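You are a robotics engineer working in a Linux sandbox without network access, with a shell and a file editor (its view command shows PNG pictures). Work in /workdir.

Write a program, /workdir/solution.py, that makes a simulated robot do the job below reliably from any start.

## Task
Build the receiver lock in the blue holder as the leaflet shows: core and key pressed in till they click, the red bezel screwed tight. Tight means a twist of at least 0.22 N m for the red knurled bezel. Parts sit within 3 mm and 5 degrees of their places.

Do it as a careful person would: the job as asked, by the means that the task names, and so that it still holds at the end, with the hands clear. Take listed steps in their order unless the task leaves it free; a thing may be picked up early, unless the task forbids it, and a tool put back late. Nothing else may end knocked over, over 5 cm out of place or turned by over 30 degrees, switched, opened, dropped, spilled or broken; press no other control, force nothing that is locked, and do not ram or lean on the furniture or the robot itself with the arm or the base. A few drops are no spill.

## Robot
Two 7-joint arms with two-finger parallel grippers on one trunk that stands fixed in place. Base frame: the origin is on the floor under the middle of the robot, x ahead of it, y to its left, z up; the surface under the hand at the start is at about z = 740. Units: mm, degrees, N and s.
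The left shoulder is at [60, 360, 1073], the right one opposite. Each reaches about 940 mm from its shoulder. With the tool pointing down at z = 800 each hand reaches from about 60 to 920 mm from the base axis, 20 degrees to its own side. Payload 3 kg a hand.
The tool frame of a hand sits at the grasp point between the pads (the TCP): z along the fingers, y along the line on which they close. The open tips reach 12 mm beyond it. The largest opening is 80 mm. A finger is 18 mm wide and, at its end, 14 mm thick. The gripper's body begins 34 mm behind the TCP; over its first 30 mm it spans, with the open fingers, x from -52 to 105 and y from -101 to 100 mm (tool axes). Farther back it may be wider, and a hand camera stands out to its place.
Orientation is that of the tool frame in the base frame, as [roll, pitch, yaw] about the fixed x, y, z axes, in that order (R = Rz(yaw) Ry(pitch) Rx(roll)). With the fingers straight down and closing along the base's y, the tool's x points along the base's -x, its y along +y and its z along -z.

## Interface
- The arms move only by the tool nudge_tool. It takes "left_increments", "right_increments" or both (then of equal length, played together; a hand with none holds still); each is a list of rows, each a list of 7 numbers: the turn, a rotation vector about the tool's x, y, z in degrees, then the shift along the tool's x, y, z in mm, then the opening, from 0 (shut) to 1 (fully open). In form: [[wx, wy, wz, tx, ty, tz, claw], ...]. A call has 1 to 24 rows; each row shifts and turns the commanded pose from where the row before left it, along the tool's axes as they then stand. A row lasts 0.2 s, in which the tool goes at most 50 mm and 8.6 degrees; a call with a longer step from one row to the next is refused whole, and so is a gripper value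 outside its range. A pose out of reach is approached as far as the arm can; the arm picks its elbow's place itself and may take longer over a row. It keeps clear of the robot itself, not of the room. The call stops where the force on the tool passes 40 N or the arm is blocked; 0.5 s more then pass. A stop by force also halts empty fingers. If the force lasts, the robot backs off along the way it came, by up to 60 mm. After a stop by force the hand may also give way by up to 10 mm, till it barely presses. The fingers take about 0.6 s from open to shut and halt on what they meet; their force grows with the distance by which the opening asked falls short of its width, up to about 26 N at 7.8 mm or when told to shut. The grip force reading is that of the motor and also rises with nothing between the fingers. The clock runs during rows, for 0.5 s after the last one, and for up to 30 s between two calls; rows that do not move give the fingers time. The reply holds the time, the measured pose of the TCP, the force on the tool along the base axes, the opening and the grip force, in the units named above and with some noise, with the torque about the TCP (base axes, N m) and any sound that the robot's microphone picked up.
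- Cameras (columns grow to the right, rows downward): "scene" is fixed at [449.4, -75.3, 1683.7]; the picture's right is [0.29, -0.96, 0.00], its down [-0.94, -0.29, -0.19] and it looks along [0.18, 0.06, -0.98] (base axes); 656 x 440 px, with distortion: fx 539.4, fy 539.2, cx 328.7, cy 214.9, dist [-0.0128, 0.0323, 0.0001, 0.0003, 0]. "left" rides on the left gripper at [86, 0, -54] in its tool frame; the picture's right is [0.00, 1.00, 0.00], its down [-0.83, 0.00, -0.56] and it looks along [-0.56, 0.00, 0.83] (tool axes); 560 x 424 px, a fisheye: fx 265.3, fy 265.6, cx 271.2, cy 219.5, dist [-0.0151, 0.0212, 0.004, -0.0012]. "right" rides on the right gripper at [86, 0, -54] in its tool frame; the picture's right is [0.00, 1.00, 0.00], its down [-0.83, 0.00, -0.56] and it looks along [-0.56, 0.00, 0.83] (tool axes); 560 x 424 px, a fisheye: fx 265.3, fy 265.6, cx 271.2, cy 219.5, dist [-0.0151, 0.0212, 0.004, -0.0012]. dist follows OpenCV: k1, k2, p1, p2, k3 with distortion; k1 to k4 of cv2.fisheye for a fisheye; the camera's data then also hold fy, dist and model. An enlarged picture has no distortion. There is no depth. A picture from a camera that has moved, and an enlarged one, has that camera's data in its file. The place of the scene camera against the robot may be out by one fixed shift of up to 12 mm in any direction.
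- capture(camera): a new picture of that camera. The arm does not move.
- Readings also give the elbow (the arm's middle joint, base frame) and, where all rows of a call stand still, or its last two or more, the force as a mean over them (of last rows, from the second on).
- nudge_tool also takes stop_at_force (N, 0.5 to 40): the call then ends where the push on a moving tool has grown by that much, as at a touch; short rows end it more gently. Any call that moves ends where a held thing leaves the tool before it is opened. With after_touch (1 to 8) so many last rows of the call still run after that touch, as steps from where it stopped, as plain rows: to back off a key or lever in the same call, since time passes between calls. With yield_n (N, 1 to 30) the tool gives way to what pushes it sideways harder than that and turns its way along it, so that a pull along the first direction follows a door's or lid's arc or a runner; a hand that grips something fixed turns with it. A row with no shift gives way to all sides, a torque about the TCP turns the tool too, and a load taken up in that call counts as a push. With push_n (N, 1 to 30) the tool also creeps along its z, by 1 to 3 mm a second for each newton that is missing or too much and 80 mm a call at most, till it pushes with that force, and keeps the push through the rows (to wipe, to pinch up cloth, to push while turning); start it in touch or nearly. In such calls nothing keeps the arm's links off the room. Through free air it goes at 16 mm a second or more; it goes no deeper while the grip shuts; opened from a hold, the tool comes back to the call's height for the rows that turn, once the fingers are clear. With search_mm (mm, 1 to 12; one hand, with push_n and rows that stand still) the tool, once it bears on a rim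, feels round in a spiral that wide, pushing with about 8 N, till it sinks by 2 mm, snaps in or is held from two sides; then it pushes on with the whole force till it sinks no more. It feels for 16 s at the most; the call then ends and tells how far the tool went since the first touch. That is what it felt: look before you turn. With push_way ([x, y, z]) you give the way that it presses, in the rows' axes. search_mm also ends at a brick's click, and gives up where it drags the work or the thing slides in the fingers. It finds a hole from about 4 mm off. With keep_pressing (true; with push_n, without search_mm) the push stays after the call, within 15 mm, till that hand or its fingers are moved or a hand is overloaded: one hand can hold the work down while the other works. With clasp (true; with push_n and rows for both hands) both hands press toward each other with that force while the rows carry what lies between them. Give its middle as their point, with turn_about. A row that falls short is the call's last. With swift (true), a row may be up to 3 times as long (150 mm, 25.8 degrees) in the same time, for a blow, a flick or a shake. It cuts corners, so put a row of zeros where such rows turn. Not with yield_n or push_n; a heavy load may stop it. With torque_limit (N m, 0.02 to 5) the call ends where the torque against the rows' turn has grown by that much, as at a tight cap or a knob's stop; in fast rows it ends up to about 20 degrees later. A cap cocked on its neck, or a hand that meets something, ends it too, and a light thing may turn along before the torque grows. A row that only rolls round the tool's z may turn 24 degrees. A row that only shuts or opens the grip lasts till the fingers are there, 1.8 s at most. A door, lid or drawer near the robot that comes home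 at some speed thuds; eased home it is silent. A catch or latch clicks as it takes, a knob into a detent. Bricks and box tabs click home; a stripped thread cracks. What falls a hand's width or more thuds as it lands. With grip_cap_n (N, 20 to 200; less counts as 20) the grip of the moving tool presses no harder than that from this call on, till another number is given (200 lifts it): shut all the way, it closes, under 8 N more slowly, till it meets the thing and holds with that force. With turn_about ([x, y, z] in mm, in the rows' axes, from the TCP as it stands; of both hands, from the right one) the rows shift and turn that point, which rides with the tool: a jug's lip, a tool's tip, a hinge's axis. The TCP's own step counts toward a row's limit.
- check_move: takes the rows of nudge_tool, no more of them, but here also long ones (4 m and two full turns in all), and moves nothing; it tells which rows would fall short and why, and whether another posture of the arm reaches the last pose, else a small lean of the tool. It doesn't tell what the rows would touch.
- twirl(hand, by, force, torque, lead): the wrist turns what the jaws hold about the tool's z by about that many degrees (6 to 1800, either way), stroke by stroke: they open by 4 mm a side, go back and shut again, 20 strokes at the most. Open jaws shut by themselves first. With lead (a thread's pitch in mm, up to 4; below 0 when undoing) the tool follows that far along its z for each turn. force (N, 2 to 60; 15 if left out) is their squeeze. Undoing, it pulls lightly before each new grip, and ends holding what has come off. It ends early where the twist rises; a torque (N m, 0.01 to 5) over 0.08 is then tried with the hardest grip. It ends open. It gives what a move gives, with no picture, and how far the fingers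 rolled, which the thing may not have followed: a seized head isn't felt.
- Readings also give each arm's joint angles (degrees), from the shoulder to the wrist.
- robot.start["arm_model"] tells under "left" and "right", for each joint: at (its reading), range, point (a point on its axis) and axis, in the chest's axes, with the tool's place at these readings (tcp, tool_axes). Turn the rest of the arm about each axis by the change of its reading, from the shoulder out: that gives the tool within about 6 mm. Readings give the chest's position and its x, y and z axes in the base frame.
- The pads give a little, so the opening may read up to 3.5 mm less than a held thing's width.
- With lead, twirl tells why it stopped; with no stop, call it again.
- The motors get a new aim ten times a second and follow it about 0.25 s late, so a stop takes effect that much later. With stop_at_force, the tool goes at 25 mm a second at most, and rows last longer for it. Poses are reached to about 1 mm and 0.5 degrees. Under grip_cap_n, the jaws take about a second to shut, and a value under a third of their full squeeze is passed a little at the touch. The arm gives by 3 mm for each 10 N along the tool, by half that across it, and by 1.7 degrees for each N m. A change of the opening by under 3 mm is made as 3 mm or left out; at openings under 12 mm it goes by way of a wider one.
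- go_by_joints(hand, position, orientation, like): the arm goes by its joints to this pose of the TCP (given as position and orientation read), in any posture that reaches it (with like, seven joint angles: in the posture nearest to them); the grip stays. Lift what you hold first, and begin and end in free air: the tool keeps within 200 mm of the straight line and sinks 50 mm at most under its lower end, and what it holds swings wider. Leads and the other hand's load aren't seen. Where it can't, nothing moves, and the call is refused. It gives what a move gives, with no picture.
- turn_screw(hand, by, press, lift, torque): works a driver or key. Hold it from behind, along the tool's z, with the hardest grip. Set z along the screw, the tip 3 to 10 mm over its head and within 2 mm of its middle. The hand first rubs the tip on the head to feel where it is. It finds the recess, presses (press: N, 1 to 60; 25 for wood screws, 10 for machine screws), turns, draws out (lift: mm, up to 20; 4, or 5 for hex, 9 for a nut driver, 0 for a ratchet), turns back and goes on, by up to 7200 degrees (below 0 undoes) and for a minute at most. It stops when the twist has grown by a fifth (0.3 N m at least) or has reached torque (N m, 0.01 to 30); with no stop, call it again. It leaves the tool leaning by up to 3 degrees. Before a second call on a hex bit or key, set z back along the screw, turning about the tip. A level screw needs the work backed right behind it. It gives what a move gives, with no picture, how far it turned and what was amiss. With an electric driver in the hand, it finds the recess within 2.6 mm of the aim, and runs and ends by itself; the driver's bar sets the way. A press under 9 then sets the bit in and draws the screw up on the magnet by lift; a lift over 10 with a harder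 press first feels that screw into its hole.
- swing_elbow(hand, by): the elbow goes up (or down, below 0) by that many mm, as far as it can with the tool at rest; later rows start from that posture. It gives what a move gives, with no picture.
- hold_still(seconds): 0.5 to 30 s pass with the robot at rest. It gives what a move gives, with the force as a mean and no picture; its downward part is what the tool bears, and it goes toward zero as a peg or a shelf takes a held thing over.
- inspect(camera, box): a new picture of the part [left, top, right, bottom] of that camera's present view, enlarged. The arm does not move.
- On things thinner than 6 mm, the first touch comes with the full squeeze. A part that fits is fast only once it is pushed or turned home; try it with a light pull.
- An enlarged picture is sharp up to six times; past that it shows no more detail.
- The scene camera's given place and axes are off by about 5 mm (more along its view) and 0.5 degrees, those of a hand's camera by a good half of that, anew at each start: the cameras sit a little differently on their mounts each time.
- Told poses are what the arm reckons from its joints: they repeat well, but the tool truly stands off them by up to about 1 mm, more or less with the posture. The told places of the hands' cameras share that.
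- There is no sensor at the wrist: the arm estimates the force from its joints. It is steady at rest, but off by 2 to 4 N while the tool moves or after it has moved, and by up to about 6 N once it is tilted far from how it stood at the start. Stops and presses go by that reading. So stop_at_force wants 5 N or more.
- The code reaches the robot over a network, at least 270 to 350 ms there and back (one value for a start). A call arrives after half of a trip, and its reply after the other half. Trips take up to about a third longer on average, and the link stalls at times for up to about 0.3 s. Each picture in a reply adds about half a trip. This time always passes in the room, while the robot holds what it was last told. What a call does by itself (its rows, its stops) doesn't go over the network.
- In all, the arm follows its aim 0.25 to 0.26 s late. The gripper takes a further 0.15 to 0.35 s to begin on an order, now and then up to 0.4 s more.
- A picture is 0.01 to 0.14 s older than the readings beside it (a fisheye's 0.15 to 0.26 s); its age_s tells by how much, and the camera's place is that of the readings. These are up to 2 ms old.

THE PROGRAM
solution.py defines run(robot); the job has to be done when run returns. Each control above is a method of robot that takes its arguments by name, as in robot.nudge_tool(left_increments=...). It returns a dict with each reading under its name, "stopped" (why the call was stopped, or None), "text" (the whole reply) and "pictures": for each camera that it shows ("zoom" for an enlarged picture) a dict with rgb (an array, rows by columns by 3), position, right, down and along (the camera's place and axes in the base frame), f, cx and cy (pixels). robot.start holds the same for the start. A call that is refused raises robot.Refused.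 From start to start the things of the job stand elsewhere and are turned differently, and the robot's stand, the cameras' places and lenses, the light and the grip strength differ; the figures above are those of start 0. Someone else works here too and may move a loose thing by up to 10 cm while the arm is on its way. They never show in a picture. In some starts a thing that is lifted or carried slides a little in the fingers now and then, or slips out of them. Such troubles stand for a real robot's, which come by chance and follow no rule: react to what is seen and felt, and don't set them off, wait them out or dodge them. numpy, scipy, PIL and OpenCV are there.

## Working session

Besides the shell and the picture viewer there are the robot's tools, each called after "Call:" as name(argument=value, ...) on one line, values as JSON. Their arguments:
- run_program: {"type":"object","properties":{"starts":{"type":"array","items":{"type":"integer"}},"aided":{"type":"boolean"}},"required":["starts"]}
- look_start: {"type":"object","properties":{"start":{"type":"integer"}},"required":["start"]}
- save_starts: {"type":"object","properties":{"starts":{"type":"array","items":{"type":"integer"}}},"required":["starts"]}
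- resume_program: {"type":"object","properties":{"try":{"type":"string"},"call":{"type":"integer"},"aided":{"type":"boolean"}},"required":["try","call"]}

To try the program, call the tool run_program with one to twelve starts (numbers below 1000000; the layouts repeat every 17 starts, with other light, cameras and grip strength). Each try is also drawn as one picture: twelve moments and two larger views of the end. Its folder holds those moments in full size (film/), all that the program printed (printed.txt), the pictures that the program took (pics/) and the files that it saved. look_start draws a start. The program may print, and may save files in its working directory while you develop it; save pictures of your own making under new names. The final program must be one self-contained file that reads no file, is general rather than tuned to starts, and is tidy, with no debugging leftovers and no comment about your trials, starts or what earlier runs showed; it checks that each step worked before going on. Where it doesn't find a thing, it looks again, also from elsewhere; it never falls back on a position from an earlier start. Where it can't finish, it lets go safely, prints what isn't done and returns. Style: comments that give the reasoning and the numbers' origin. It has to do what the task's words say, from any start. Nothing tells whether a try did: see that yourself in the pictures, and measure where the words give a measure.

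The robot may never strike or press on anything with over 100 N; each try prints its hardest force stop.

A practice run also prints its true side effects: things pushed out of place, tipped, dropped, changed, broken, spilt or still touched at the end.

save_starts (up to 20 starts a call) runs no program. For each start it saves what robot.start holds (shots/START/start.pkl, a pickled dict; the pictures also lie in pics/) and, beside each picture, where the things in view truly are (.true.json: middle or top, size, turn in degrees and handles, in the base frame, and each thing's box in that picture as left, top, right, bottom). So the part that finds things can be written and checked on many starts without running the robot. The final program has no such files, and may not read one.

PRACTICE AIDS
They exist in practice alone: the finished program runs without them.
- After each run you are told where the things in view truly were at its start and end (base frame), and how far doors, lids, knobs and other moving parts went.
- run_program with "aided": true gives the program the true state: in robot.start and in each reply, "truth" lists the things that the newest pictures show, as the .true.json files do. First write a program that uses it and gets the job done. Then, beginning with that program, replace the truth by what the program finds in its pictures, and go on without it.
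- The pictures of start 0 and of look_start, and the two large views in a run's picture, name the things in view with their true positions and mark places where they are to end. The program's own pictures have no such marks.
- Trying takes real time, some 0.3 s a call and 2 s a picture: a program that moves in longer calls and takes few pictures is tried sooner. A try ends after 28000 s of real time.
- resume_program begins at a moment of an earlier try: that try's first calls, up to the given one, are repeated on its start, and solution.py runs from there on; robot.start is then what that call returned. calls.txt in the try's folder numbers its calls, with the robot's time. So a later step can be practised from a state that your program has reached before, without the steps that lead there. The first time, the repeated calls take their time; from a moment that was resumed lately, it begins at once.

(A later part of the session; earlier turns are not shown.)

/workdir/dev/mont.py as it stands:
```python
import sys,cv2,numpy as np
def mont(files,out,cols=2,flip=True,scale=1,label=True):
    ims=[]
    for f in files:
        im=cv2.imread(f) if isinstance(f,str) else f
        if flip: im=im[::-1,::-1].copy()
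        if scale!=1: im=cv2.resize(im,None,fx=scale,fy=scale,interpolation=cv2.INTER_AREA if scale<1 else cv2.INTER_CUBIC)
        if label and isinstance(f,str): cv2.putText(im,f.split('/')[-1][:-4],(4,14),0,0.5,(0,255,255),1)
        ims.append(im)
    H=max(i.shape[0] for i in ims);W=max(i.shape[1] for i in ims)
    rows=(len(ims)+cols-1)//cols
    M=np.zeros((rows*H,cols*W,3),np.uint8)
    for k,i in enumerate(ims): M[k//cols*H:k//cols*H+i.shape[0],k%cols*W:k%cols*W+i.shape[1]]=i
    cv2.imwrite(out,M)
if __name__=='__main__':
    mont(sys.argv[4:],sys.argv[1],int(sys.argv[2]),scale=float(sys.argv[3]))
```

```bash
cd /workdir; cat dev/p7_scene.py
```

```text
# ----------------------------------------------------------------------------
# Keeping track of where things are
# ----------------------------------------------------------------------------

# Where the right and the left camera look in a survey; each takes in a square of 480 mm.
STATIONS = [((690, -170), (700, 230)), ((520, -200), (520, 200)), ((760, -60), (740, 380))]
UNSEEN = (Shape([block(820, 1100, -300, 300, 0, 270)], spacing=6), shift(z=TABLE_Z))
LEVEL = (0.2, 0.2, 3)  # how far, in degrees, a thing that stands on the table may be out


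def middle_of(thing):
    return apply(thing[1], thing[0].middle)


def gap_between(thing, other):
    return clearance(thing[1], thing[0].skin[::9], [other], limit=50)[0]


def slipped(fit):
    """The fitted pose as the arm would reckon it in the posture of the last view."""
    return shift(*fit.slips[-1]) @ fit.pose


class Scene:
    """The arms, and what their cameras have shown."""

    def __init__(self, robot):
        # Till the leaflet has been found, the far side of the table is kept clear of.
        self.world, readings = {"table": TABLE, "leaflet": UNSEEN}, dict(robot.start)
        self.arms = [Arm(robot, side, self.world, readings) for side in ("right", "left")]
        self.arms[0].other, self.arms[1].other = self.arms[1], self.arms[0]
        self.built = {}  # for each part that was let go in the lock: its pose in the shell's frame
        self.examined = set()  # loose parts whose poses were seen from close by
        self.mistakes = []  # names and places of parts that weren't there at a closer look
        self.troubles = 0  # after each, things are looked at from somewhere else

    def things(self, *but):
        return [thing for name, thing in self.world.items() if name not in but]

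    def bearing(self):
        return turn(Z, (0, 35, -35)[self.troubles % 3])[:3, 0]

    # -- the lock as far as it is built

    def home(self, part):
        """The part's pose in the finished lock."""
        if part.name in ("shell", "pin"):
            return self.world["holder"][1] @ SHELL_SEAT @ part.seat
        # Lugs and blade go by the notches as they stand, which have 3 degrees of play.
        guide = self.built.get({"core": "barrel", "key": "core"}.get(part.name), np.eye(4))
        return self.world["shell"][1] @ part.seat @ turn(Z, heading(guide[:3, 0]))

    def seat(self, part):
        """Where the part is to be let down."""
        return self.home(part) @ shift(z=PIN_STROKE if part.name == "pin" else 0)

    def put_in(self, part, pose):
        self.world[part.name] = (part.shape, pose)
        self.built[part.name] = inverse(self.world["shell"][1]) @ pose

    def put_lock(self, shell):
        for name, pose in self.built.items():
            self.world[name] = (self.world[name][0], shell @ pose)

    def put_holder(self, pose):
        """The lock goes along with the holder, level and as far off the middle as it was."""
        if self.built:
            play = inverse(self.world["holder"][1] @ SHELL_SEAT) @ self.world["shell"][1]
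            self.put_lock(pose @ SHELL_SEAT @ shift(*np.clip(play[:2, 3], -0.7, 0.7))
                          @ turn(Z, wrap(heading(play[:3, 0]), 180)))
        self.world["holder"] = (HOLDER, pose)

    def load(self, base, *but):
        """The shapes and poses of the parts that are built in, in the frame of the base."""
        return [(self.world[name][0], inverse(self.world[base][1]) @ self.world[name][1])
                for name in self.built if name not in ("plunger", *but)]

    def see_lock(self, views, but=None):
        """Measure where the holder is, and then the lock, which has play in it."""
        dump("lock", self, views=views, but=but)
        old, screens = self.world["holder"][1], [self.world[but]] if but else []
        old = shift(*old[:2, 3], TABLE_Z) @ turn(Z, heading(old[:3, 0]))
        self.put_holder(old)
        group = Group([(HOLDER, np.eye(4)), *self.load("holder", but)])
        options = dict(trust=(LEVEL, (3, 3, 1.5)), screens=screens)
        fit = best_fit(group, around(old, old, 4), views, finest=0.4, **options)
        log("holder", fit.share, fit.length, fit.pose[:3, 3] - old[:3, 3], turn_of(fit.pose @ inverse(old)))
        last = fit_shape(group, slipped(fit), views[-1:], 0.6, 0.4, **options)
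        log("holder last", last.share)
        if fit.share < 0.28 or last.share < 0.22:
            shot(views[-1], [(HOLDER, fit.pose)], "moved")
            raise Moved("the holder isn't where it was")
        self.put_holder(slipped(fit))
        if self.load("holder", but):
            old = self.world["shell"][1]
            screens += [self.world[name] for name in ("holder", "pin") if name in self.world]
            fit = best_fit(Group(self.load("shell", "pin", but)), around(old, old, 1), views, 1,
                           trust=((0.3, 0.3, 2), (1, 1, 0.5)), screens=screens)
            log("lock", fit.share, fit.pose[:3, 3] - old[:3, 3], turn_of(fit.pose @ inverse(old)))
            self.put_lock(slipped(fit))

    def review(self, arm, part):
        """Measure the pose of a part that was let go in the lock, without taking it for built."""
        slant = 18 if part.name in ("pin", "plunger") else 42  # the plunger lies deep in the bore
        sight = math.tan(math.radians(slant)) * self.bearing() - Z
        middle = apply(self.seat(part) @ shift(z=-15 * (part.name == "pin")), part.shape.middle)
        arm.other.park()
        arm.face(middle, 130 + part.shape.radius, sight)
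        view = arm.photograph(middle, max(45, part.shape.radius + 25))
        self.see_lock([view], part.name)
        dump("review", self, views=[view], part=part, truth=truth(arm, part.name))
        home, lean = self.home(part), 6 if part.name == "boot" else 1
        options = dict(trust=((lean, lean, 8), (0.6, 0.6, 3)), axes=home[:3, :3], slip=0.05,
                       screens=self.things("table", "leaflet", part.name))
        top = PIN_STROKE + 6 if part.name == "pin" else part.mouth + 2
        fits = [fit_shape(part.shape, home @ shift(z=z), [view], 2, **options)
                for z in np.arange(0, top, 2.5)]
        fit = max(fits, key=lambda fit: fit.share * min(fit.length, 30))
        fit = best_roll(part.shape, fit_shape(part.shape, fit.pose, [view], 1.2, **options), [view],
                        **options)
        log("review", fit.share, fit.length, (inverse(home) @ fit.pose)[:3, 3], turn_of(inverse(home) @ fit.pose), [round(float(f.share), 2) for f in fits], truth(arm, part.name))
        shot(view, [(part.shape, fit.pose)] + options["screens"], "review", 1)
        del self.built[part.name]
        if fit.share < 0.36:  # it is askew or has fallen off, and will be examined as a loose part
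            raise Trouble(f"the {part.name} doesn't show in the lock")
        self.world[part.name] = (part.shape, fit.pose)
        self.examined.add(part.name)

    # -- loose things

    def overview(self, arm, point, distance):
        """A wide picture and four enlarged ones of a square of 480 mm around the point."""
        point = point + 50 * (self.bearing() - X)
        arm.other.park()
        arm.face(point, distance, span=25)
        views = [arm.capture()] + [arm.photograph(point + (*offset, 0), 135)
                                   for offset in product((-105, 105), repeat=2)]
        for view in views:
            view.grey = np.median([tile.rgb[::8, ::8] for tile in views[1:]], axis=(0, 1, 2))
            view.screens += arm.outline()[3:]
        return views

    def survey(self, part):
        """Look over the table from high above, from more places till the part and holder show."""
        for arm in self.arms:  # with the part in hand, only the holder is wanted
            if arm.held and self.find_holder(
                    self.overview(arm, middle_of(self.world["holder"]), 330)):
                return
        wide, tiles = [], []
        for stations in STATIONS:
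            for arm, station in zip(self.arms, stations):
                views = self.overview(arm, np.array([*station, TABLE_Z]), 430)
                wide, tiles = wide + views[:1], tiles + views[1:]
            dump("survey", self, wide=wide, tiles=tiles, part=part, truth=arm.readings.get("truth"))
            self.find_furniture(wide + tiles)
            if self.find_holder(wide + tiles) and self.find_parts(tiles, part):
                return
        raise Moved(f"the holder or the {part.name} is nowhere to be seen")

    def find_furniture(self, views):
        leaflet = find_fixture(LEAFLET, views)
        if leaflet.share > 0.18:
            self.world["leaflet"] = (LEAFLET, leaflet.pose)
        board = find_fixture(BOARD, views, [self.world["leaflet"]])
        if board.share > 0.3:
            self.world["board"] = (BOARD, board.pose)
        log("fixtures", *[(round(float(f.share), 2), f.pose[:2, 3].round().tolist(), round(heading(f.pose[:3, 0]))) for f in (leaflet, board)])

    def find_holder(self, views):
        """Returns whether the holder was found."""
        dump("holder", self, views=views)
        holder = find_fixture(HOLDER, views, [self.world["leaflet"]], self.load("holder"))
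        log("fixtures holder", holder.share, holder.length, holder.pose[:2, 3], heading(holder.pose[:3, 0]))
        if holder.share < 0.27:
            return False
        self.put_holder(holder.pose)
        return True

    def hints(self, part):
        """Likely poses of a loose part: where it was last seen, and its place on the board."""
        poses = [self.world[part.name][1]] if part.name in self.world else []
        return poses + [self.world["board"][1] @ pose for pose in BOARD_PLACES.get(part.name, ())
                        if "board" in self.world]

    def find_parts(self, tiles, wanted):
        """Find the loose parts; returns whether the wanted one is accounted for."""
        carried = any(arm.held for arm in self.arms)
        loose = [part for part in PARTS if part.name not in self.built
                 and not (carried and part is wanted)]
        finder = Finder(tiles, self.things("table", *(part.name for part in loose)),
                        self.mistakes)
        found = finder.find({part: self.hints(part) for part in loose})
        for part in loose:
            if part.name in found:
                self.world[part.name] = (part.shape, found[part.name])
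                log("at", part.name, middle_of(self.world[part.name]), found[part.name][:3, 2])
        self.examined.clear()
        return wanted not in loose or wanted.name in found

    def examine(self, part):
        """Look at a loose part from close by, from above and aslant."""
        middle = middle_of(self.world[part.name])
        arm = self.arms[int(middle[1] > 0)]
        arm.other.park()
        views = []
        for sight in (-Z, 0.75 * self.bearing() - Z):
            arm.face(middle, 150 + part.shape.radius, sight)
            views.append(arm.photograph(middle, part.shape.radius + 20))
        dump("examine", self, views=views, part=part, truth=truth(arm, part.name))
        log("truly", truth(arm, part.name))
        self.locate(part, views)

    def locate(self, part, views):
        """Find a loose part's pose in close views, and that of the fixtures next to it."""
        shape, pose = self.world[part.name]
        middle = apply(pose, shape.middle)
        for name in ("board", "leaflet"):
            if name in self.world and gap_between((shape, pose), self.world[name]) < 20:
                fit = fit_shape(*self.world[name], views, reach=5, finest=0.6,
                                trust=((0.1, 0.1, 0.5), 3), screens=[(shape, pose)])
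                log("near", name, fit.share, fit.length, fit.pose[:3, 3] - self.world[name][1][:3, 3])
                if fit.share > 0.4 and fit.length > 40:
                    self.world[name] = (self.world[name][0], fit.pose)
        ground, screens = self.things(*(p.name for p in PARTS)), self.things("table", part.name)
        poses = self.hints(part)
        for view in views:  # one view leaves the distance open; the part rests on something
            guesses = guess_poses(shape, view, middle, 12, 3)
            fits = [fit_shape(shape, guess, [view], 3, 1, screens=screens)
                    for guess in (pose, *guesses)]
            poses += guesses + [settle(shape, fit.pose, view.eye, ground) for fit in fits]
        fit = best_fit(shape, poses, views, screens=screens)
        level = unit(np.cross(Z, fit.pose[:3, 2]))
        tilted = [about(apply(fit.pose, shape.middle), turn(level, a)) @ fit.pose for a in (-4, 4)]
        fit = best_fit(shape, around(fit.pose, views[-1].pose, 2) + tilted, views, 1.5,
                       screens=screens)
        fit = best_roll(shape, fit, views, screens=screens)
        log("examined", part.name, fit.share, apply(fit.pose, shape.middle), fit.pose[:3, 2])
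        for view in views: shot(view, [(shape, fit.pose)] + self.things("table", part.name), "examine")
        # A fit that is sunk into a fixture has taken a piece of that for the part.
        if fit.share < 0.27 or clearance(fit.pose, shape.skin[::7], ground, limit=1)[0] < -4:
            self.mistakes.append((part.name, middle))
            raise Moved(f"the {part.name} isn't where it was")
        if shape is BOOT and fit.pose[2, 2] < 0:  # its ends are alike
            fit.pose = fit.pose @ about(shape.middle, turn(X, 180))
        self.world[part.name] = (shape, fit.pose)
        self.examined.add(part.name)

    def see_again(self, part, views):
        """The pose of a loose part, as pictures taken on the way to it show it."""
        shape, pose = self.world[part.name]
        options = dict(trust=(3, 2.5), slip=0.2, screens=self.things("table", part.name))
        fit = best_fit(shape, around(pose, views[-1].pose, 2.5), views, 2, **options)
        fit = best_roll(shape, fit, views, **options)
        last = fit_shape(shape, slipped(fit), views[-1:], 0.5, **options)
        log("aim", fit.share, last.share, last.length, apply(fit.pose, shape.middle) - apply(pose, shape.middle), turn_of(fit.pose @ inverse(pose)))
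        shot(views[-1], [(shape, fit.pose)], "aim")
        if last.share < 0.3:
            raise Trouble(f"the {part.name} isn't as it was")
        self.world[part.name] = (shape, slipped(fit))
        return slipped(fit)

    def see_held(self, arm, part, view=None):
        """Measure how the part sits in the fingers, where it may have slid or swung."""
        shape, old = arm.held
        view = view or arm.photograph(apply(arm.pose @ old, shape.middle), shape.radius + 12)
        dump("held", self, views=[view], part=part, old=old, opening=arm.opening)
        if not shape.period:  # round parts are kept square to the pads
            old = old @ turn(Z, heading(old[1, :3]) - 90)
        down = unit(-view.tool[2, :3] * [1, 0, 1])
        slides = [shift(*(way * down)) for way in (4, 8, 12, 16)]
        trust = (1.5, 6, 6), (1.5, 0.3, 2)  # the pads leave it free only along their faces
        if shape is BOOT:  # squeezed, it looks smaller, which a free fit would take for farther
            trust = 1, 0.1 + 2 * np.abs(down)
        else:
            slides += [shift(x=x) for x in (-8, -4, 4, 8)] + [shift(z=-4), shift(z=4)]
            slides += [turn(Y, swing) for swing in (-36, -24, -12, 12, 24, 36)]
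        options = dict(slip=0.05, trust=trust, axes=view.tool[:3, :3])
        fit, slid = (best_fit(shape, [view.tool @ slide @ old for slide in starts], [view], 2.5,
                              **options) for starts in ([np.eye(4)], slides))
        log("held", fit.share, slid.share, apply(inverse(view.tool) @ fit.pose, shape.middle) - apply(old, shape.middle), turn_of(inverse(view.tool) @ fit.pose @ inverse(old)), arm.opening, arm.readings[arm.side + "_grip_force"])
        if slid.share > fit.share + 0.05:
            fit = slid
            log("SLID", apply(inverse(view.tool) @ fit.pose, shape.middle) - apply(old, shape.middle), turn_of(inverse(view.tool) @ fit.pose @ inverse(old)))
        fit = best_roll(shape, fit, [view], **options)  # a pad on a lug may have turned it
        shot(view, [(shape, fit.pose)], "held")
        if not arm.is_gripping or fit.share < (0.17 if shape is BOOT else 0.25):
            raise Trouble(f"the {part.name} doesn't show in the fingers")
        arm.held = (part.shape, inverse(view.tool) @ fit.pose)
```

```bash
cd /workdir; cd runs/026_start47; python3 ../../dev/mont.py /workdir/tmp/m.png 3 0.8 s003_aim.jpg s005_held.jpg s007_target.jpg s008_held.jpg s009_target.jpg s010_held.jpg; cat calls.txt | sed -n 45,75p | cut -c1-200
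```

```text
45 110.6 s nudge_tool
46 111.9 s nudge_tool
47 114.1 s nudge_tool
48 116.4 s nudge_tool
49 123.8 s nudge_tool
50 126.3 s nudge_tool
51 126.7 s capture
52 127.3 s inspect
53 128.3 s capture
54 128.8 s inspect
55 129.8 s capture
56 130.3 s inspect
57 131.3 s capture
58 131.9 s inspect
59 132.9 s capture
60 133.5 s inspect
61 134.6 s capture
62 135.1 s inspect
63 136.1 s capture
64 136.6 s inspect
65 137.6 s capture
66 138.2 s inspect
67 139.2 s capture
68 139.8 s inspect
69 140.9 s capture
70 141.5 s inspect
71 142.5 s capture
72 143.1 s inspect
73 144.2 s capture
74 144.7 s inspect
75 145.7 s capture
```

View /workdir/tmp/m.png

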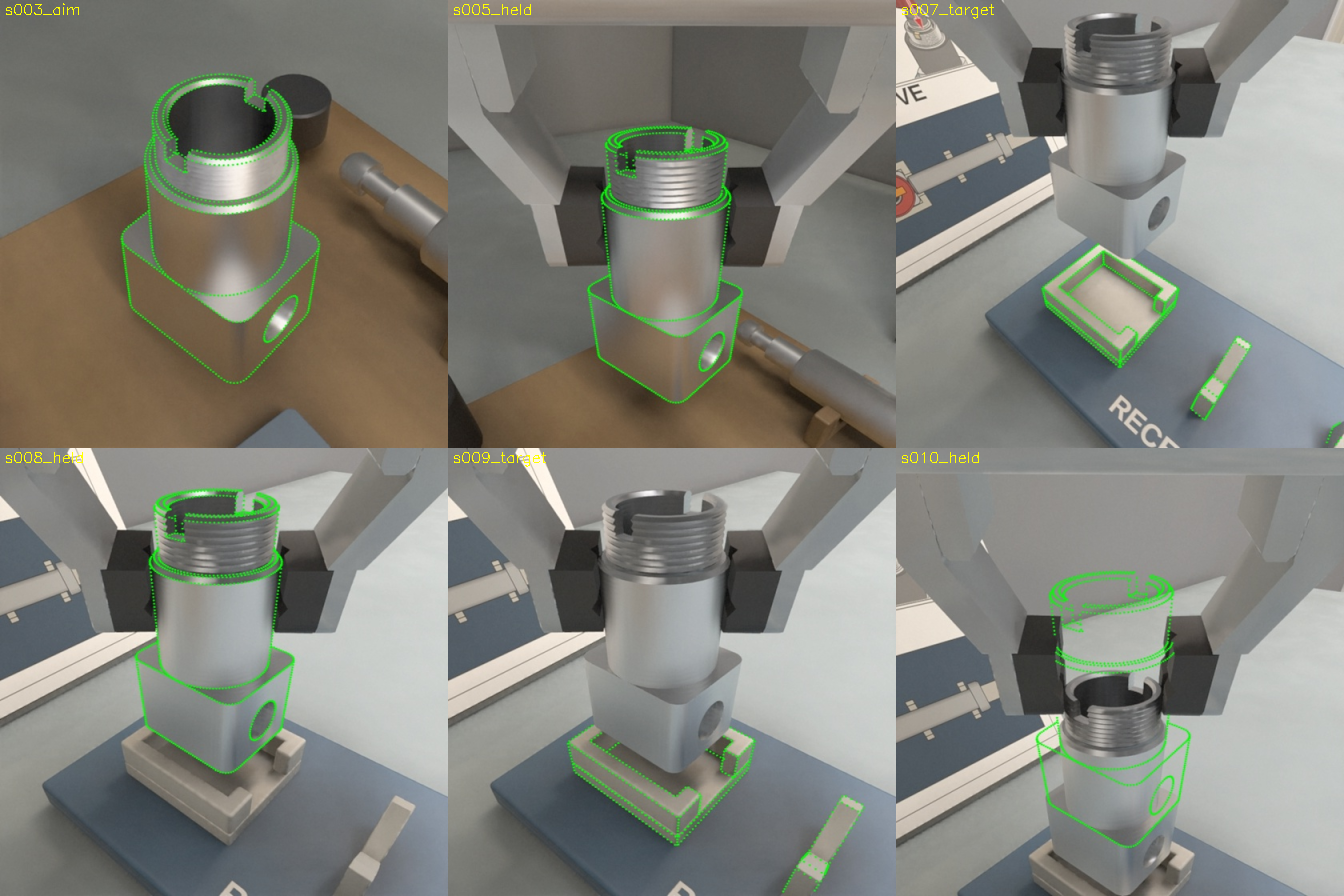

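```bash
cd /workdir; cat dev/p5_arm.py
```

```text
# ----------------------------------------------------------------------------
# The arms
# ----------------------------------------------------------------------------

FULL_OPENING = 80.0


class Trouble(Exception):
    """A step didn't go as planned; whoever catches this looks again and tries anew."""


class Moved(Trouble):
    """The thing of this name isn't where it was."""


class Kinematics:
    """An arm's joints, for many poses at a time."""

    def __init__(self, start, side):
        model = start["arm_model"][side]
        chest = frame(*start["chest axes"], start["chest position"])
        self.zero = np.array(model["at"])
        self.points = apply(chest, model["point"])
        self.axes = unit(np.array(model["axis"]) @ chest[:3, :3].T)
        self.tool = chest @ frame(*model["tool_axes"], model["tcp"])
        self.low, self.high = np.array(model["range"]).T + [[5], [-5]]
        self.low[3] = 36  # the arm is straight at 27 degrees, where it can't be steered

    def chain(self, joints):
        """Tool poses, and each joint's point and axis."""
        joints = np.atleast_2d(joints)
        link = np.tile(np.eye(4), (len(joints), 1, 1))
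        points, axes = [], []
        for point, axis, angle in zip(self.points, self.axes, np.radians(joints - self.zero).T):
            points.append(link[:, :3, :3] @ point + link[:, :3, 3])
            axes.append(link[:, :3, :3] @ axis)
            link[:, :3, :3] = Rotation.from_rotvec(axes[-1] * angle[:, None]).as_matrix() \
                @ link[:, :3, :3]
            link[:, :3, 3] = points[-1] - link[:, :3, :3] @ point
        return link @ self.tool, np.stack(points, axis=1), np.stack(axes, axis=1)

    def cramp(self, joints):
        """How far each joint is into the last 25 degrees of its range, signed, as a fraction."""
        return (np.maximum(joints - self.high + 25, 0) - np.maximum(self.low + 25 - joints, 0)) / 25

    def solve(self, poses):
        """Joint angles with the elbow up, and their strain, which is infinite out of reach."""
        poses = np.reshape(poses, (-1, 4, 4))
        joints = np.tile([0.0, 20, 0, 110, 0, 50, 0], (len(poses), 1))
        roll_middle = (self.low[6] + self.high[6]) / 2
        for k in range(45):
            tool, points, axes = self.chain(joints)
            askew = poses[:, :3, :3] @ tool[:, :3, :3].transpose(0, 2, 1)
            error = np.hstack([(poses[:, :3, 3] - tool[:, :3, 3]) / 300,
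                               Rotation.from_matrix(askew).as_rotvec()])
            levers = (tool[:, None, :3, 3] - points) / 300
            jacobian = np.concatenate([np.cross(axes, levers), axes], axis=2)
            ease = -0.25 * self.cramp(joints) * (10 < k < 38)
            ease[:, 2] -= 0.15 * np.radians(joints[:, 2]) * (k < 38)
            rest = error - (ease[:, None] @ jacobian)[:, 0]
            damped = jacobian.transpose(0, 2, 1) @ jacobian + 0.002 * np.eye(6)
            step = np.degrees(ease + (jacobian @ np.linalg.solve(damped, rest[..., None]))[..., 0])
            joints += step * np.minimum(1, 25 / (np.abs(step).max(axis=1, keepdims=True) + 1e-9))
            if k < 15:  # the wrist's roll may still go round the other way
                joints[:, 6] = roll_middle + wrap(joints[:, 6] - roll_middle)
                joints[:, :6] = np.clip(joints[:, :6], self.low[:6], self.high[:6])
            else:
                joints = np.clip(joints, self.low, self.high)
        strain = (self.cramp(joints) ** 2).sum(axis=1) + (joints[:, 2] / 90) ** 2
        return joints, np.where(np.abs(error).max(axis=1) < 0.003, strain, np.inf)

    def balls(self, joints):
        """Balls of 65 mm radius that cover wrist, forearm and elbow."""
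        _, points, axes = self.chain(joints)
        elbow, wrist = points[:, 3], points[:, 5]
        return np.stack([wrist + 60 * axes[:, 5], wrist - 60 * axes[:, 5],
                         *[wrist + s * (elbow - wrist) for s in (0, 0.25, 0.5, 0.75, 1)]], axis=1)


def room(poses, opening, things, load=None, limit=20.0):
    """The least clearance of fingers, load and hand at each pose; the hand wants 4 mm more."""
    tips = [apply(pose, FINGER.skin) for pose in finger_poses(np.eye(4), opening)]
    if load:
        tips.append(apply(load[1], load[0].skin[::4]))
    return np.minimum(clearance(poses, np.vstack(tips), things, limit),
                      clearance(poses, HAND.skin, things, limit + 4) - 4)


class Arm:
    """One arm with its gripper and camera. world maps names to the (shape, pose) of things."""

    def __init__(self, robot, side, world, readings):
        self.robot, self.side, self.world, self.readings = robot, side, world, readings
        self.kinematics = Kinematics(robot.start, side)
        self.lens = robot.start["pictures"][side]
        self.mount = MOUNT
        self.claw = min(1.0, self.opening / FULL_OPENING)
        self.other = None
        self.held = None  # the shape and pose, in the tool frame, of what the fingers hold
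        self.whim = 0 * X  # after a trouble: a dislike for some attitudes, so that others are tried
        self.clicks = 0  # how many were heard during this arm's calls

    # -- readings

    @property
    def pose(self):
        pose = shift(*self.readings[self.side + "_position"])
        pose[:3, :3] = Rotation.from_euler("xyz", self.readings[self.side + "_orientation"],
                                           degrees=True).as_matrix()
        return pose

    @property
    def opening(self):
        return self.readings[self.side + "_opening"]

    @property
    def joints(self):
        return np.array(self.readings[self.side + "_joint angles"])

    @property
    def force(self):
        return np.array(self.readings[self.side + "_wrist_force"])

    @property
    def squeeze(self):
        return self.readings[self.side + "_grip_force"]

    @property
    def is_gripping(self):
        """Empty fingers read up to 0.3 N, or else they are shut."""
        return self.opening > 2.5 and self.squeeze > 0.5

    def call(self, control, **arguments):
        try:
            reply = getattr(self.robot, control)(**arguments)
        except self.robot.Refused as refusal:
            raise Trouble(f"{control} was refused: {refusal}") from None
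        self.readings.update(reply)
        self.clicks += any(sound in str(reply.get("heard")) for sound in ("snap", "click"))
        if reply.get("heard") or reply["stopped"]: log("call", control, self.side, reply["time_s"], reply.get("heard"), str(reply["stopped"])[:110])
        return reply

    # -- room to move

    def outline(self):
        """The hand and its load as things in another's way."""
        load = [(self.held[0], self.pose @ self.held[1])] if self.held else []
        return hand_outline(self.pose, self.opening) + load

    def things(self):
        """All that this hand must keep clear of."""
        return [*self.world.values(), *self.other.outline()]

    def room(self, poses, limit=20.0):
        return room(poses, self.opening, self.things(), self.held, limit)

    def strain(self, poses):
        """Joint angles and their strain; that is infinite, too, where the links would touch."""
        joints, strain = self.kinematics.solve(poses)
        balls = self.kinematics.balls(joints)
        gap = balls[..., 2].min(axis=1) - TABLE_Z
        if "leaflet" in self.world:
            shape, pose = self.world["leaflet"]
            gaps = shape.distance(apply(inverse(pose), balls.reshape(-1, 3)))
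            gap = np.minimum(gap, gaps.reshape(len(joints), -1).min(axis=1))
        strain += np.linalg.norm(self.whim) + np.reshape(poses, (-1, 4, 4))[:, :3, 0] @ self.whim
        return joints, np.where(gap > 80, strain, np.inf)

    # -- moving

    def rows_along(self, poses, stride=48.0):
        """Rows of nudge_tool from here through the poses, none over the limits of a row."""
        rows, here = [], self.pose
        for pose in poses:
            step = inverse(here) @ pose
            spin = turn_of(step)
            count = math.ceil(max(np.linalg.norm(step[:3, 3]) / stride,
                                  np.linalg.norm(spin) / 8.3, 1e-9))
            for k in range(count):
                way = turn(spin, k / count)[:3, :3].T @ step[:3, 3]
                rows.append([*(spin / count), *(way / count), self.claw])
            here = pose
        return rows

    def still(self, count=1):
        return [[0.0] * 6 + [self.claw]] * count

    def nudge(self, rows, **options):
        """Play the rows; the reply is that of the last call, or of the one that was stopped."""
        for k in range(0, len(rows), 24):
            part = [[float(v) for v in row] for row in rows[k:k + 24]]
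            reply = self.call("nudge_tool", **{self.side + "_increments": part}, **options)
            if reply["stopped"]:
                break
        return reply

    def miss(self, goal):
        return distance_between(self.pose, goal)

    def move(self, *poses, within=2.5, stride=48.0):
        """Go straight through the poses.

        The joints stick by half a mm, so a close tolerance takes a few corrections. The still
        row at the end lets the arm come to rest before its pose is read.
        """
        goal = poses[-1]
        if all(self.miss(pose) < within for pose in poses):
            return
        for _ in range(4):
            stopped = self.nudge(self.rows_along(poses, stride) + self.still())["stopped"]
            if stopped:
                raise Trouble(stopped)
            if self.miss(goal) < within or self.miss(goal) > 15:
                break
            poses = [goal]
        if self.miss(goal) > max(within, 2.5):
            raise Trouble(f"the {self.side} hand fell {self.miss(goal):.0f} mm short")

    def is_clear(self, route, margin):
        """Whether the straight ways through these poses keep the margin, where the ends allow."""
        dense = np.array([shift(*(s * (q[:3, 3] - p[:3, 3]))) @ p
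                          @ turn(turn_of(inverse(p) @ q), s) for p, q in zip(route, route[1:])
                          for s in stations(distance_between(p, q), 10)])
        ends = np.array([route[0], route[-1]])
        away = np.array([[distance_between(end, pose) for pose in dense] for end in ends])
        wanted = (self.room(ends)[:, None] + 0.15 * away - 1).min(axis=0)
        return (self.room(dense) >= np.minimum(wanted, margin)).all()

    def exits(self, pose):
        """Clear ways from the pose into freer air: (length, corner, end, joints at the end).

        They lead back along the fingers and then up, toward the robot or to the arm's own side.
        """
        aside = 150 * Y if self.side == "left" else -150 * Y
        steps = [0 * Z, 50 * Z, 100 * Z, 170 * Z, 250 * Z, 150 * Z - 120 * X, aside, aside + 99 * Z]
        ways = [(back + np.linalg.norm(step), corner, shift(*step) @ corner)
                for back in (0, 70, 150) for corner in [pose @ shift(z=-back)] for step in steps]
        joints, strain = self.strain([end for _, _, end in ways])
        return [(*way, posture) for way, posture, cost in zip(ways, joints, strain)
                if not way[0] or cost < np.inf and self.is_clear([pose, *way[1:]], 12)]

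    def travel(self, goal):
        """Go to a pose in free air, by the shortest way that is clear.

        Far moves go by the joints, to the posture that was planned; in a long series of rows
        the shoulder would wind itself up to its stop. As that way is less well known, it has
        to be wider.
        """
        start = self.pose
        joints, strain = self.strain(goal)
        if strain[0] == np.inf or self.room(goal)[0] < 0:
            raise Trouble(f"the {self.side} hand can't get to that pose")
        far = np.abs(joints[0] - self.joints).max() > 50
        if not far and self.is_clear([start, goal], 12):
            return self.move(goal)
        outs, ins = ([way for way in self.exits(pose) if self.room(way[2], 36)[0] > 12 + 23 * far]
                     for pose in (start, goal))
        for (_, a, b, _), (_, d, c, posture) in sorted(product(outs, ins),
                                                       key=lambda pair: pair[0][0] + pair[1][0]):
            if not far:
                if self.is_clear([b, c], 12):
                    return self.move(a, b, c, d, goal)
                continue
            fractions = np.linspace(0, 1, 30)[:, None]
            arc = self.kinematics.chain(self.joints + fractions * (posture - self.joints))[0]
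            arc[:, :3, 3] += (1 - fractions) * (b - start)[:3, 3]
            if self.room(arc, 36).min() > 35:
                self.move(a, b)
                self.swing(c, posture)
                return self.move(d, goal)
        raise Trouble(f"no clear way for the {self.side} hand")

    def swing(self, goal, posture, halvings=2):
        attitude = Rotation.from_matrix(goal[:3, :3]).as_euler("xyz", degrees=True)
        try:
            reply = self.call("go_by_joints", hand=self.side, position=goal[:3, 3].tolist(),
                              orientation=attitude.tolist(), like=posture.tolist())
        except Trouble:  # a way is refused if it bulges too far; its halves bulge less
            if not halvings:
                raise
            log("HALVED")
            halfway = (self.joints + posture) / 2
            self.swing(self.kinematics.chain(halfway)[0][0], halfway, halvings - 1)
            return self.swing(goal, posture, halvings - 1)
        log("swung", self.side, reply["time_s"], self.miss(goal), self.joints - posture)
        if reply["stopped"]:
            raise Trouble(reply["stopped"])

    def park(self):
        """Wait high at the robot's side, clear of the work and of the other arm."""
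        spot = shift(440, 500 if self.side == "left" else -500, 1030) @ DOWN
        if self.miss(spot) > 10:
            self.travel(spot)

    def set_opening(self, opening):
        self.claw = float(np.clip(opening / FULL_OPENING, 0, 1))
        return self.nudge(self.still(2))

    def feel(self, goal, force, stride=2.0):
        """Go slowly to the goal, but stop at a touch; returns whether there was one.

        A stop comes 0.25 s late; at a stride of 2 mm a row, that adds 2.5 mm and 8 N.
        """
        stopped = self.nudge(self.rows_along([goal], stride) + self.still(),
                             stop_at_force=force)["stopped"]
        if stopped and "left the tool" in stopped:
            raise Trouble(stopped)
        return bool(stopped)

    def feel_along(self, way, force, stride=2.0):
        """The same by a vector, with no aim sideways that would work against a bore's walls."""
        return self.feel(shift(*way) @ self.pose, force, stride)

    def sneak(self, goal, back, *distances):
        """Near the goal in legs that end so far back from it, each aimed anew.

        A joint that changes its way sticks at first, so one long leg would stray by up to 2 mm.
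        """
        for distance in distances:
            leg = shift(*(distance * back)) @ goal
            if self.feel(leg, 10, stride=3) and self.feel(leg, 8, stride=1):
                raise Trouble(f"the {self.side} hand met something")

    def relax(self):
        """Take back a push; the arm gives by 3 mm for each 10 N."""
        self.feel_along(0.25 * max(0, self.force[2] - 3) * Z, 30)

    def withdraw(self, distance):
        self.move(self.pose @ shift(z=-distance), stride=25)

    def let_go(self):
        self.held = None
        self.set_opening(self.opening + 9)
        self.withdraw(45)

    # -- looking

    def view_of(self, picture):
        # The picture tells the attitude more finely; the position is to agree with the tool's.
        tool = camera_pose(picture) @ inverse(MOUNT)
        tool[:3, 3] = self.pose[:3, 3]
        screens = [(PALM, tool), *hand_outline(tool, self.opening)[1:], *self.other.outline()[:3]]
        view = View(picture, tool @ self.mount, screens)
        view.tool = tool
        return view

    def capture(self):
        return self.view_of(self.call("capture", camera=self.side)["pictures"][self.side])

    def photograph(self, point, radius):
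        """An enlarged picture of what lies within the radius of the point."""
        local = apply(inverse(self.pose @ self.mount), point)
        u, v = pixels(self.lens, local)
        half = self.lens["f"] * math.atan2(radius, np.linalg.norm(local))
        height, width = self.lens["rgb"].shape[:2]
        box = np.clip([u - half, v - half, u + half, v + half], 0, [width, height] * 2)
        return self.view_of(self.call("inspect", camera=self.side,
                                      box=[int(b) for b in box])["pictures"]["zoom"])

    def viewpoints(self, point, distance, sight=-Z, span=12):
        """Reachable, clear tool poses that show the point about along the sight, best first.

        All within the span, in degrees, around the point is to be in the picture.
        """
        poses, costs = [], []
        for yaw in range(-180, 180, 30):
            for lean in (-12, 0, 15, 30):
                attitude = turn(Z, yaw) @ DOWN @ turn(Y, -lean)
                # Between these angles from the tool's z, neither fingers nor frame get in the way.
                wanted = attitude[:3, :3].T @ unit(sight)
                down = np.clip(math.degrees(math.atan2(-wanted[0], wanted[2])), span - 8, 47 - span)
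                aside = np.clip(math.degrees(math.asin(wanted[1])), span - 34, 34 - span)
                line = (attitude @ turn(Y, -down) @ turn(X, -aside))[:3, 2]
                eye = point - distance * line
                poses.append(shift(*eye) @ attitude @ shift(*-MOUNT[:3, 3]))
                costs.append((angle_between(line, sight) / 12) ** 2 + (lean / 40) ** 2)
        poses = np.array(poses)
        joints, strain = self.strain(poses)
        costs = costs + strain + np.abs(joints - self.joints).max(axis=1) / 90
        costs[self.room(poses) < 12] = np.inf
        return [poses[k] for k in np.argsort(costs) if costs[k] < np.inf]

    def face(self, point, distance, sight=-Z, **options):
        """Bring the camera to where it sees the point from about that far and along the sight."""
        trouble = Trouble(f"the {self.side} camera can't be brought there")
        for pose in self.viewpoints(point, distance, sight, **options)[:3]:
            try:
                return self.travel(pose)
            except Trouble as error:
                trouble = error
        raise trouble

    def calibrate(self):
        """Find where the camera truly sits (up to 10 mm off) by the look of the open fingers.

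        That makes pictures right at the fingertips. The camera may be askew by 0.3 degrees as
        well, which is 0.2 mm at 40 mm from them, where the last look at anything is taken.
        The search is dense because there are false fits, with only one finger right, close by.
        """
        self.set_opening(FULL_OPENING)
        view = self.photograph(self.pose[:3, 3], 58)
        view.screens, lines = [], pad_lines(self.opening)
        starts = [view.tool @ shift(*offset) for offset in product(range(-12, 13, 3), repeat=3)]
        fit = best_fit(lines, starts, [view], 2.5, finest=0.3, trust=(0.01, 5), slip=0.01)
        if fit.share < 0.5:
            self.park()
            raise Trouble(f"the {self.side} camera doesn't show its fingers clearly")
        self.mount = inverse(fit.pose) @ view.tool @ self.mount
        log("calibrated", self.side, fit.share, (inverse(MOUNT) @ self.mount)[:3, 3])
```

```bash
cd /workdir; cat dev/p2_models.py; cat dev/t17.py; cat dev/off.py
```

```text
# ----------------------------------------------------------------------------
# The things, in mm, as measured in enlarged pictures taken from several sides.
# A part's z is its axis, pointing up as it is built in; its x lies along the holder.
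# ----------------------------------------------------------------------------

TABLE_Z = 740.0
TABLE = (Shape([block(0, 1500, -1000, 1000, -200, 0)]), shift(z=TABLE_Z))
ALONG_X = frame(Y, Z, X)  # for outlines in y and z
ALONG_Y = frame(X, Z, -Y)  # for outlines in x and z


def both_sides(half):
    """An outline from its right half, which runs upward."""
    return half + [(-x, y) for x, y in reversed(half) if x]


def v_rest(x, y, half):
    return Solid(both_sides(half), (x - 3.05, x + 3.05), shift(y=y) @ ALONG_X)


POCKET_X = -57.5
HOLDER = Shape([
    block(-102.5, 102.5, -45, 45, 0, 15, blunt=True),
    block(-81.55, -33.45, -21.05, 21.05, 15, 19.8),
    Solid([(POCKET_X + x, y) for x, y in [
        (24.05, 10.25), (24.05, 21.05), (-24.05, 21.05), (-24.05, -21.05), (24.05, -21.05),
        (24.05, -10.25), (18.7, -10.25), (18.7, -15.7), (-18.7, -15.7), (-18.7, 15.7),
        (18.7, 15.7), (18.7, 10.25)]], (19.8, 30)),
    *[v_rest(x, 0, [(15.1, 15), (15.1, 31.8), (12.1, 31.8), (0, 19.5)]) for x in (1.55, 45.55)],
    block(48.65, 98.7, -7.1, 7.1, 15, 18.5)], spacing=1.5)

PLATE = Shape([block(-102, 102, -44.5, 44.5, 0, 14.5)], spacing=3)  # its rounded edges, from afar
LABEL = Shape([block(-48, 58, -42, -25, 12, 16)], spacing=1.5)  # its lettering

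BOARD = Shape([
    block(-120, 120, -110, 110, 0, 9),
    block(59, 91, -77, -53, 9, 23), block(71, 79, -66.5, -63.5, 9, 23.1, cut=True, blunt=True),
    block(74, 102, -4, 24, 9, 21), block(-34, -6, -4, 24, 9, 16),
    Solid([(0, 9), (6.8, 9), (6.8, 21.1), (0, 21.1)], pose=shift(88, 10), cut=True),
    Solid([(0, 9), (3.8, 9), (3.8, 16.1), (0, 16.1)], pose=shift(-20, 10), cut=True),
    *[v_rest(x, 78, [(16, 9), (16, 24), (10, 24), (0, 13.7)]) for x in (-22, 30)]], spacing=2.5)

LEAFLET = Shape([Solid([(-96.5, 0), (96.5, 0), (38, 265)], (-210, 210), ALONG_X)], spacing=6)

SHELL = Shape([
    block(-18, 18, -15, 15, 0, 24, radius=4),
    Solid([(10.1, 24), (14.96, 24), (14.96, 49), (13.96, 50), (12.9, 50), (12.9, 59.3), (12.2, 60),
           (10.9, 60), (10.1, 59.2)]),
    Solid([(0, -18), (6, -18), (6, 18), (0, 18)], pose=shift(z=11) @ ALONG_X, cut=True),
    Solid([(0, 20), (10.1, 20), (10.1, 25), (0, 25)], cut=True, blunt=True),
    block(-2.46, 2.46, 9.8, 12.9, 55.8, 60.1, cut=True),
    block(-2.46, 2.46, -12.9, -9.8, 55.8, 60.1, cut=True)], period=180)

PIN = Shape([Solid([
    (0, 0), (3.6, 0), (5, 2), (5, 7.5), (3.2, 7.5), (3.2, 16.6), (5, 16.6), (5, 30.4), (7.2, 30.4),
    (8, 31.2), (8, 119.9), (11.9, 119.9), (11.9, 128.3), (10.2, 130), (0, 130)])], 1.0, period=0)

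PLUNGER = Shape([Solid([
    (0, 0), (2.2, 0), (3.2, 1), (3.2, 5.3), (8.88, 5.3), (9.87, 6.3), (9.87, 18.7), (9.27, 19.3),
    (0, 19.3)])], period=0)

BARREL = Shape([
    Solid([(6.53, 0), (8.88, 0), (9.9, 1), (9.9, 26), (7.35, 26), (6.53, 25.2)]),
    block(-1.85, 1.85, 9.6, 12.35, 22, 26), block(-1.85, 1.85, -12.35, -9.6, 22, 26),
    block(6.2, 9.9, -2, 2, 22.5, 26.1, cut=True), block(-9.9, -6.2, -2, 2, 22.5, 26.1, cut=True)],
    period=180)

CORE = Shape([
    Solid([(0, 0), (4.85, 0), (6.2, 1.36), (6.2, 4), (5.7, 4), (5.7, 5.1), (6.2, 5.1), (6.2, 22),
           (9.5, 22), (9.5, 23.75), (7.62, 23.75), (7.62, 26), (7.42, 26), (7.42, 31.3), (6.85, 32),
           (0, 32)]),
    block(6, 9.35, -1.4, 1.4, 19, 22), block(-9.35, -6, -1.4, 1.4, 19, 22),
    block(-4.05, 4.05, -1.35, 1.35, 8, 32.05, cut=True)], period=180)

BOOT = Shape([Solid([
    (15.2, 1), (16.2, 0), (17.3, 0), (17.9, 0.6), (17.9, 25.4), (17.3, 26), (16.2, 26),
    (15.2, 25)])], period=0)

# The pads touch the boot at a reading of 35, and each mm less adds 1.5 N. It is held as lightly as
# will do, since it has to stay round enough to pass over the shell; the fingers err by 0.7 mm.
BOOT_GRIPS = (33.2, 32.6, 32.0)

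BEZEL = Shape([Solid([
    (13.3, 0), (17.5, 0), (18.03, 0.5), (18.03, 13.6), (16.63, 15), (8.55, 15), (8.55, 12.5),
    (13.3, 12.5)])], period=0)

KEY = Shape([
    Solid(both_sides([(6.8, 28.2), (11.8, 33.2), (11.8, 48.8), (7.5, 53)]), (-2.98, 2.98), ALONG_Y),
    Solid(both_sides([(1, 0), (3.07, 3), (3.07, 24.2), (6.55, 24.2), (6.55, 28.2)]), (-1, 1),
          ALONG_Y)], period=180)

# The gripper, in the tool frame; one finger, with its pad's face at y = 0.
TIP_Z = 12.2
FINGER = Shape([
    Solid(both_sides([(8.6, -6.3), (8.6, 7.5), (7.2, 10.8), (4, TIP_Z)]), (-14.3, 0), ALONG_Y),
    Solid([(8.2, -6.3), (17.5, -22), (11, -23), (11, -34), (26, -34), (26, -22), (16, -6.3)],
          (-9.5, 9.5), ALONG_X)], spacing=1.2)
PALM = Shape([block(-20, 20, -101, 101, -108, -33)], spacing=5)  # hides the top of the hand's view
HAND = Shape([
    *PALM.solids, block(-52, -28, -17, 17, -80, -44),
    block(78, 111, -16, 16, -84, -46), block(19, 95, -8, 8, -98, -66),
    block(-30, 30, -90, 90, -160, -108), Solid([(0, -300), (46, -300), (46, -108), (0, -108)])],
    spacing=5)
MOUNT = shift(86, 0, -54) @ turn(Y, -34.22) @ turn(Z, 90)  # the hand's camera, as it is told
DOWN = frame(-X, Y, -Z)  # fingers down, camera toward the robot


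def finger_poses(tool, opening):
    return [tool @ side @ shift(y=opening / 2) for side in (np.eye(4), turn(Z, 180))]


def hand_outline(tool, opening):
    return [(HAND, tool)] + [(FINGER, pose) for pose in finger_poses(tool, opening)]


def pad_lines(opening):
    """The borders of the black pads and of the white fingertips, as the hand's camera sees them."""
    ends = np.array([
        [(-7.6, 8.16, -6.3), (7.6, 8.16, -6.3)], [(8.6, 9.39, -5.3), (8.6, 9.39, 7)],
        [(8.6, 14.29, -5.3), (8.6, 14.29, 7)], [(-8.6, 0.5, -6.3), (-8.6, 7.6, -6.3)],
        [(8.6, 0.5, -6.3), (8.6, 9, -6.3)], [(8.6, 1, 8.95), (8.6, 13.3, 8.95)]])
    ends[..., 1] += opening / 2
    return Lines([*ends, *(ends * [1, -1, 1])], spacing=0.5)


class Part:
    """How a part is handled.

    zones: where pads may press, as (from z, to z, width, roll); at roll 0 they close along y,
        and None stands for any roll.
    hold: the grip for building it in, as (height on the axis, the tool's z there, leans).
    seat: its place when built in, in the frame of the shell.
    heights: how far above that place it may first touch the rest (mouth), is past all that it
        could be stuck on (guided), and is let down to unless the fingers forbid it (lowest).
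    stances: the leans of its axis at which it rests on the table.
    tint: its colour against the table's, as logarithms: brightness, red to green, green to blue.
    """

    def __init__(self, name, shape, zones, hold, seat, heights, stances, tint):
        self.name, self.shape, self.zones, self.hold = name, shape, zones, hold
        self.mouth, self.guided, self.lowest = heights
        self.seat, self.stances, self.tint = seat, stances, tint


LEANS = (0, -10, 10, -20, 20, -30, 30)
PIN_STROKE = 33  # the pin is laid on the rests with its tip 2.6 mm short of the shell
TIGHT = 0.22  # N m, as the task asks of the bezel
SHELL_SEAT = shift(POCKET_X, 0, 19.8)  # in the frame of the holder
PARTS = [  # in the order of the leaflet
    Part("shell", SHELL,
         [(25, 49, 30, None), (1, 23, 30, 0), (1, 23, 36, 90), (51, 59, 25.8, None)],
         (42, 3, LEANS), shift(), (10.2, 5, 2), (0, 90, 180), (0, 0, 0)),
    Part("pin", PIN, [(45, 110, 16, None)], (66, 3, (90, -90, 75, -75, 105, -105)),
         shift(18 - 30.4, 0, 11) @ ALONG_X, (8, 4, 2), (87.5,), (-0.2, 0.05, 0.05)),
    Part("plunger", PLUNGER, [(6.3, 18.7, 19.7, None)], (15.5, 9, (0,)),
         shift(z=14.7), (45.3, 37.5, 2), (0, 90, 180), (-0.5, 0, 0)),
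    Part("barrel", BARREL, [(1, 26, 19.8, None)], (22.2, 9, (0,)),
         shift(z=34), (26, 16, 2), (0, 90, 180), (-0.55, 0.2, 0.55)),
    Part("core", CORE, [(24, 31.4, 15, None), (1.4, 21, 12.4, None)], (27.8, 9, (0,)),
         shift(z=38), (22, 8, 4), (0, 81, 180), (-0.4, 0.05, 0.1)),
    Part("boot", BOOT, [(1, 25, 35.8, None)], (15, 9, (0,)),
         shift(z=24), (46, 30, 14), (0, 90, 180), (-1.5, 0.05, 0.05)),
    Part("bezel", BEZEL, [(0.5, 13.6, 36, None)], (6.5, 9, (0,)),
         shift(z=49.5), (20.5, 8, 5), (0, 180), (-0.3, 0.62, 0.15)),
    Part("key", KEY, [(29, 52, 5.8, 0), (33, 49, 23.6, 90)], (44, 3, LEANS),
         shift(z=45.8), (24.2, 14, 4), (90,), (-0.3, 0.42, 0.55))]
BOARD_PLACES = {"pin": [shift(-72, 78, 25) @ ALONG_X],  # on the board's rests and in its stand
                "key": [shift(75, -65, 9) @ turn(X, lean) for lean in (-7, -3.5, 0, 3.5, 7)]}
import sys,glob,pickle,numpy as np
np.set_printoptions(precision=1,suppress=True,linewidth=200)
def calls(d):
    f=open(d+'/log.pkl','rb');out=[]
    while True:
        try: n,k,o=pickle.load(f)
        except EOFError: return out
        if isinstance(o,dict): o.pop('pictures',None)
        out.append((n,k,o))
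if __name__=='__main__':
  for d in sys.argv[1:]:
    L=calls('/workdir/runs/'+d)
    for i,(n,k,o) in enumerate(L):
        if isinstance(o,dict) and 'left the tool' in str(o.get('stopped')):
            side='left' if 'left hand' in o['stopped'] else 'right'
            print(d,i)
            for n,k,o in L[i-3:i+1]:
                if not isinstance(o,dict) or "time_s" not in o: continue
                r=k.get(side+'_increments')
                print('   ',n[:6],o['time_s'],np.array(o[side+'_position']),o[side+'_opening'],o[side+'_grip_force'],np.array(o[side+'_wrist_force']),(len(r),np.array(r[0][:6])) if r else '',str(o['stopped'])[:18])
"""offline helpers for dumps"""
import main,glob,numpy as np,sys
from main import *
np.set_printoptions(precision=2,suppress=True,linewidth=170)
main.GRIPPED_BOOT=BOOT
LOG=[]
main.dump=lambda *a,**k:None
realshot=main.shot
main.shot=lambda *a,**k:None
main.log=lambda *a:LOG.append(a)
def scene(d):
    s=Job.__new__(Job); s.world=dict(d['world']); s.built=dict(d['built']); s.examined=set(); s.troubles=0; s.doubts=0; s.arms=[]
    for v in d.get('views',[]):
        if not any(x[0] is PALM for x in v.screens): v.screens.insert(0,(PALM,v.tool))
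    return s
def dumps(pat,tag):
    for f in sorted(glob.glob(f'/workdir/runs/{pat}/d*_{tag}.pkl')): yield f[14:-4],undump(f)
def job(run,d=None):
    """a Job with arms as they stood at the start of that run, both parked"""
    import pickle,cv2
    n,k,o=pickle.load(open(f'/workdir/runs/{run}/log.pkl','rb'))
    for p in o['pictures'].values(): p['rgb']=cv2.imdecode(p['rgb'],1)
    class R: start=o; Refused=KeyError
    j=Job(R)
    for a in j.arms:
        spot=shift(440, 500 if a.side == "left" else -500, 1030) @ DOWN
        a.readings[a.side+'_position']=spot[:3,3].tolist(); a.readings[a.side+'_joint angles']=a.kinematics.solve(spot)[0][0].tolist()
    if d: j.world.clear(); j.world.update(d['world']); j.built=dict(d['built'])
    return j
```

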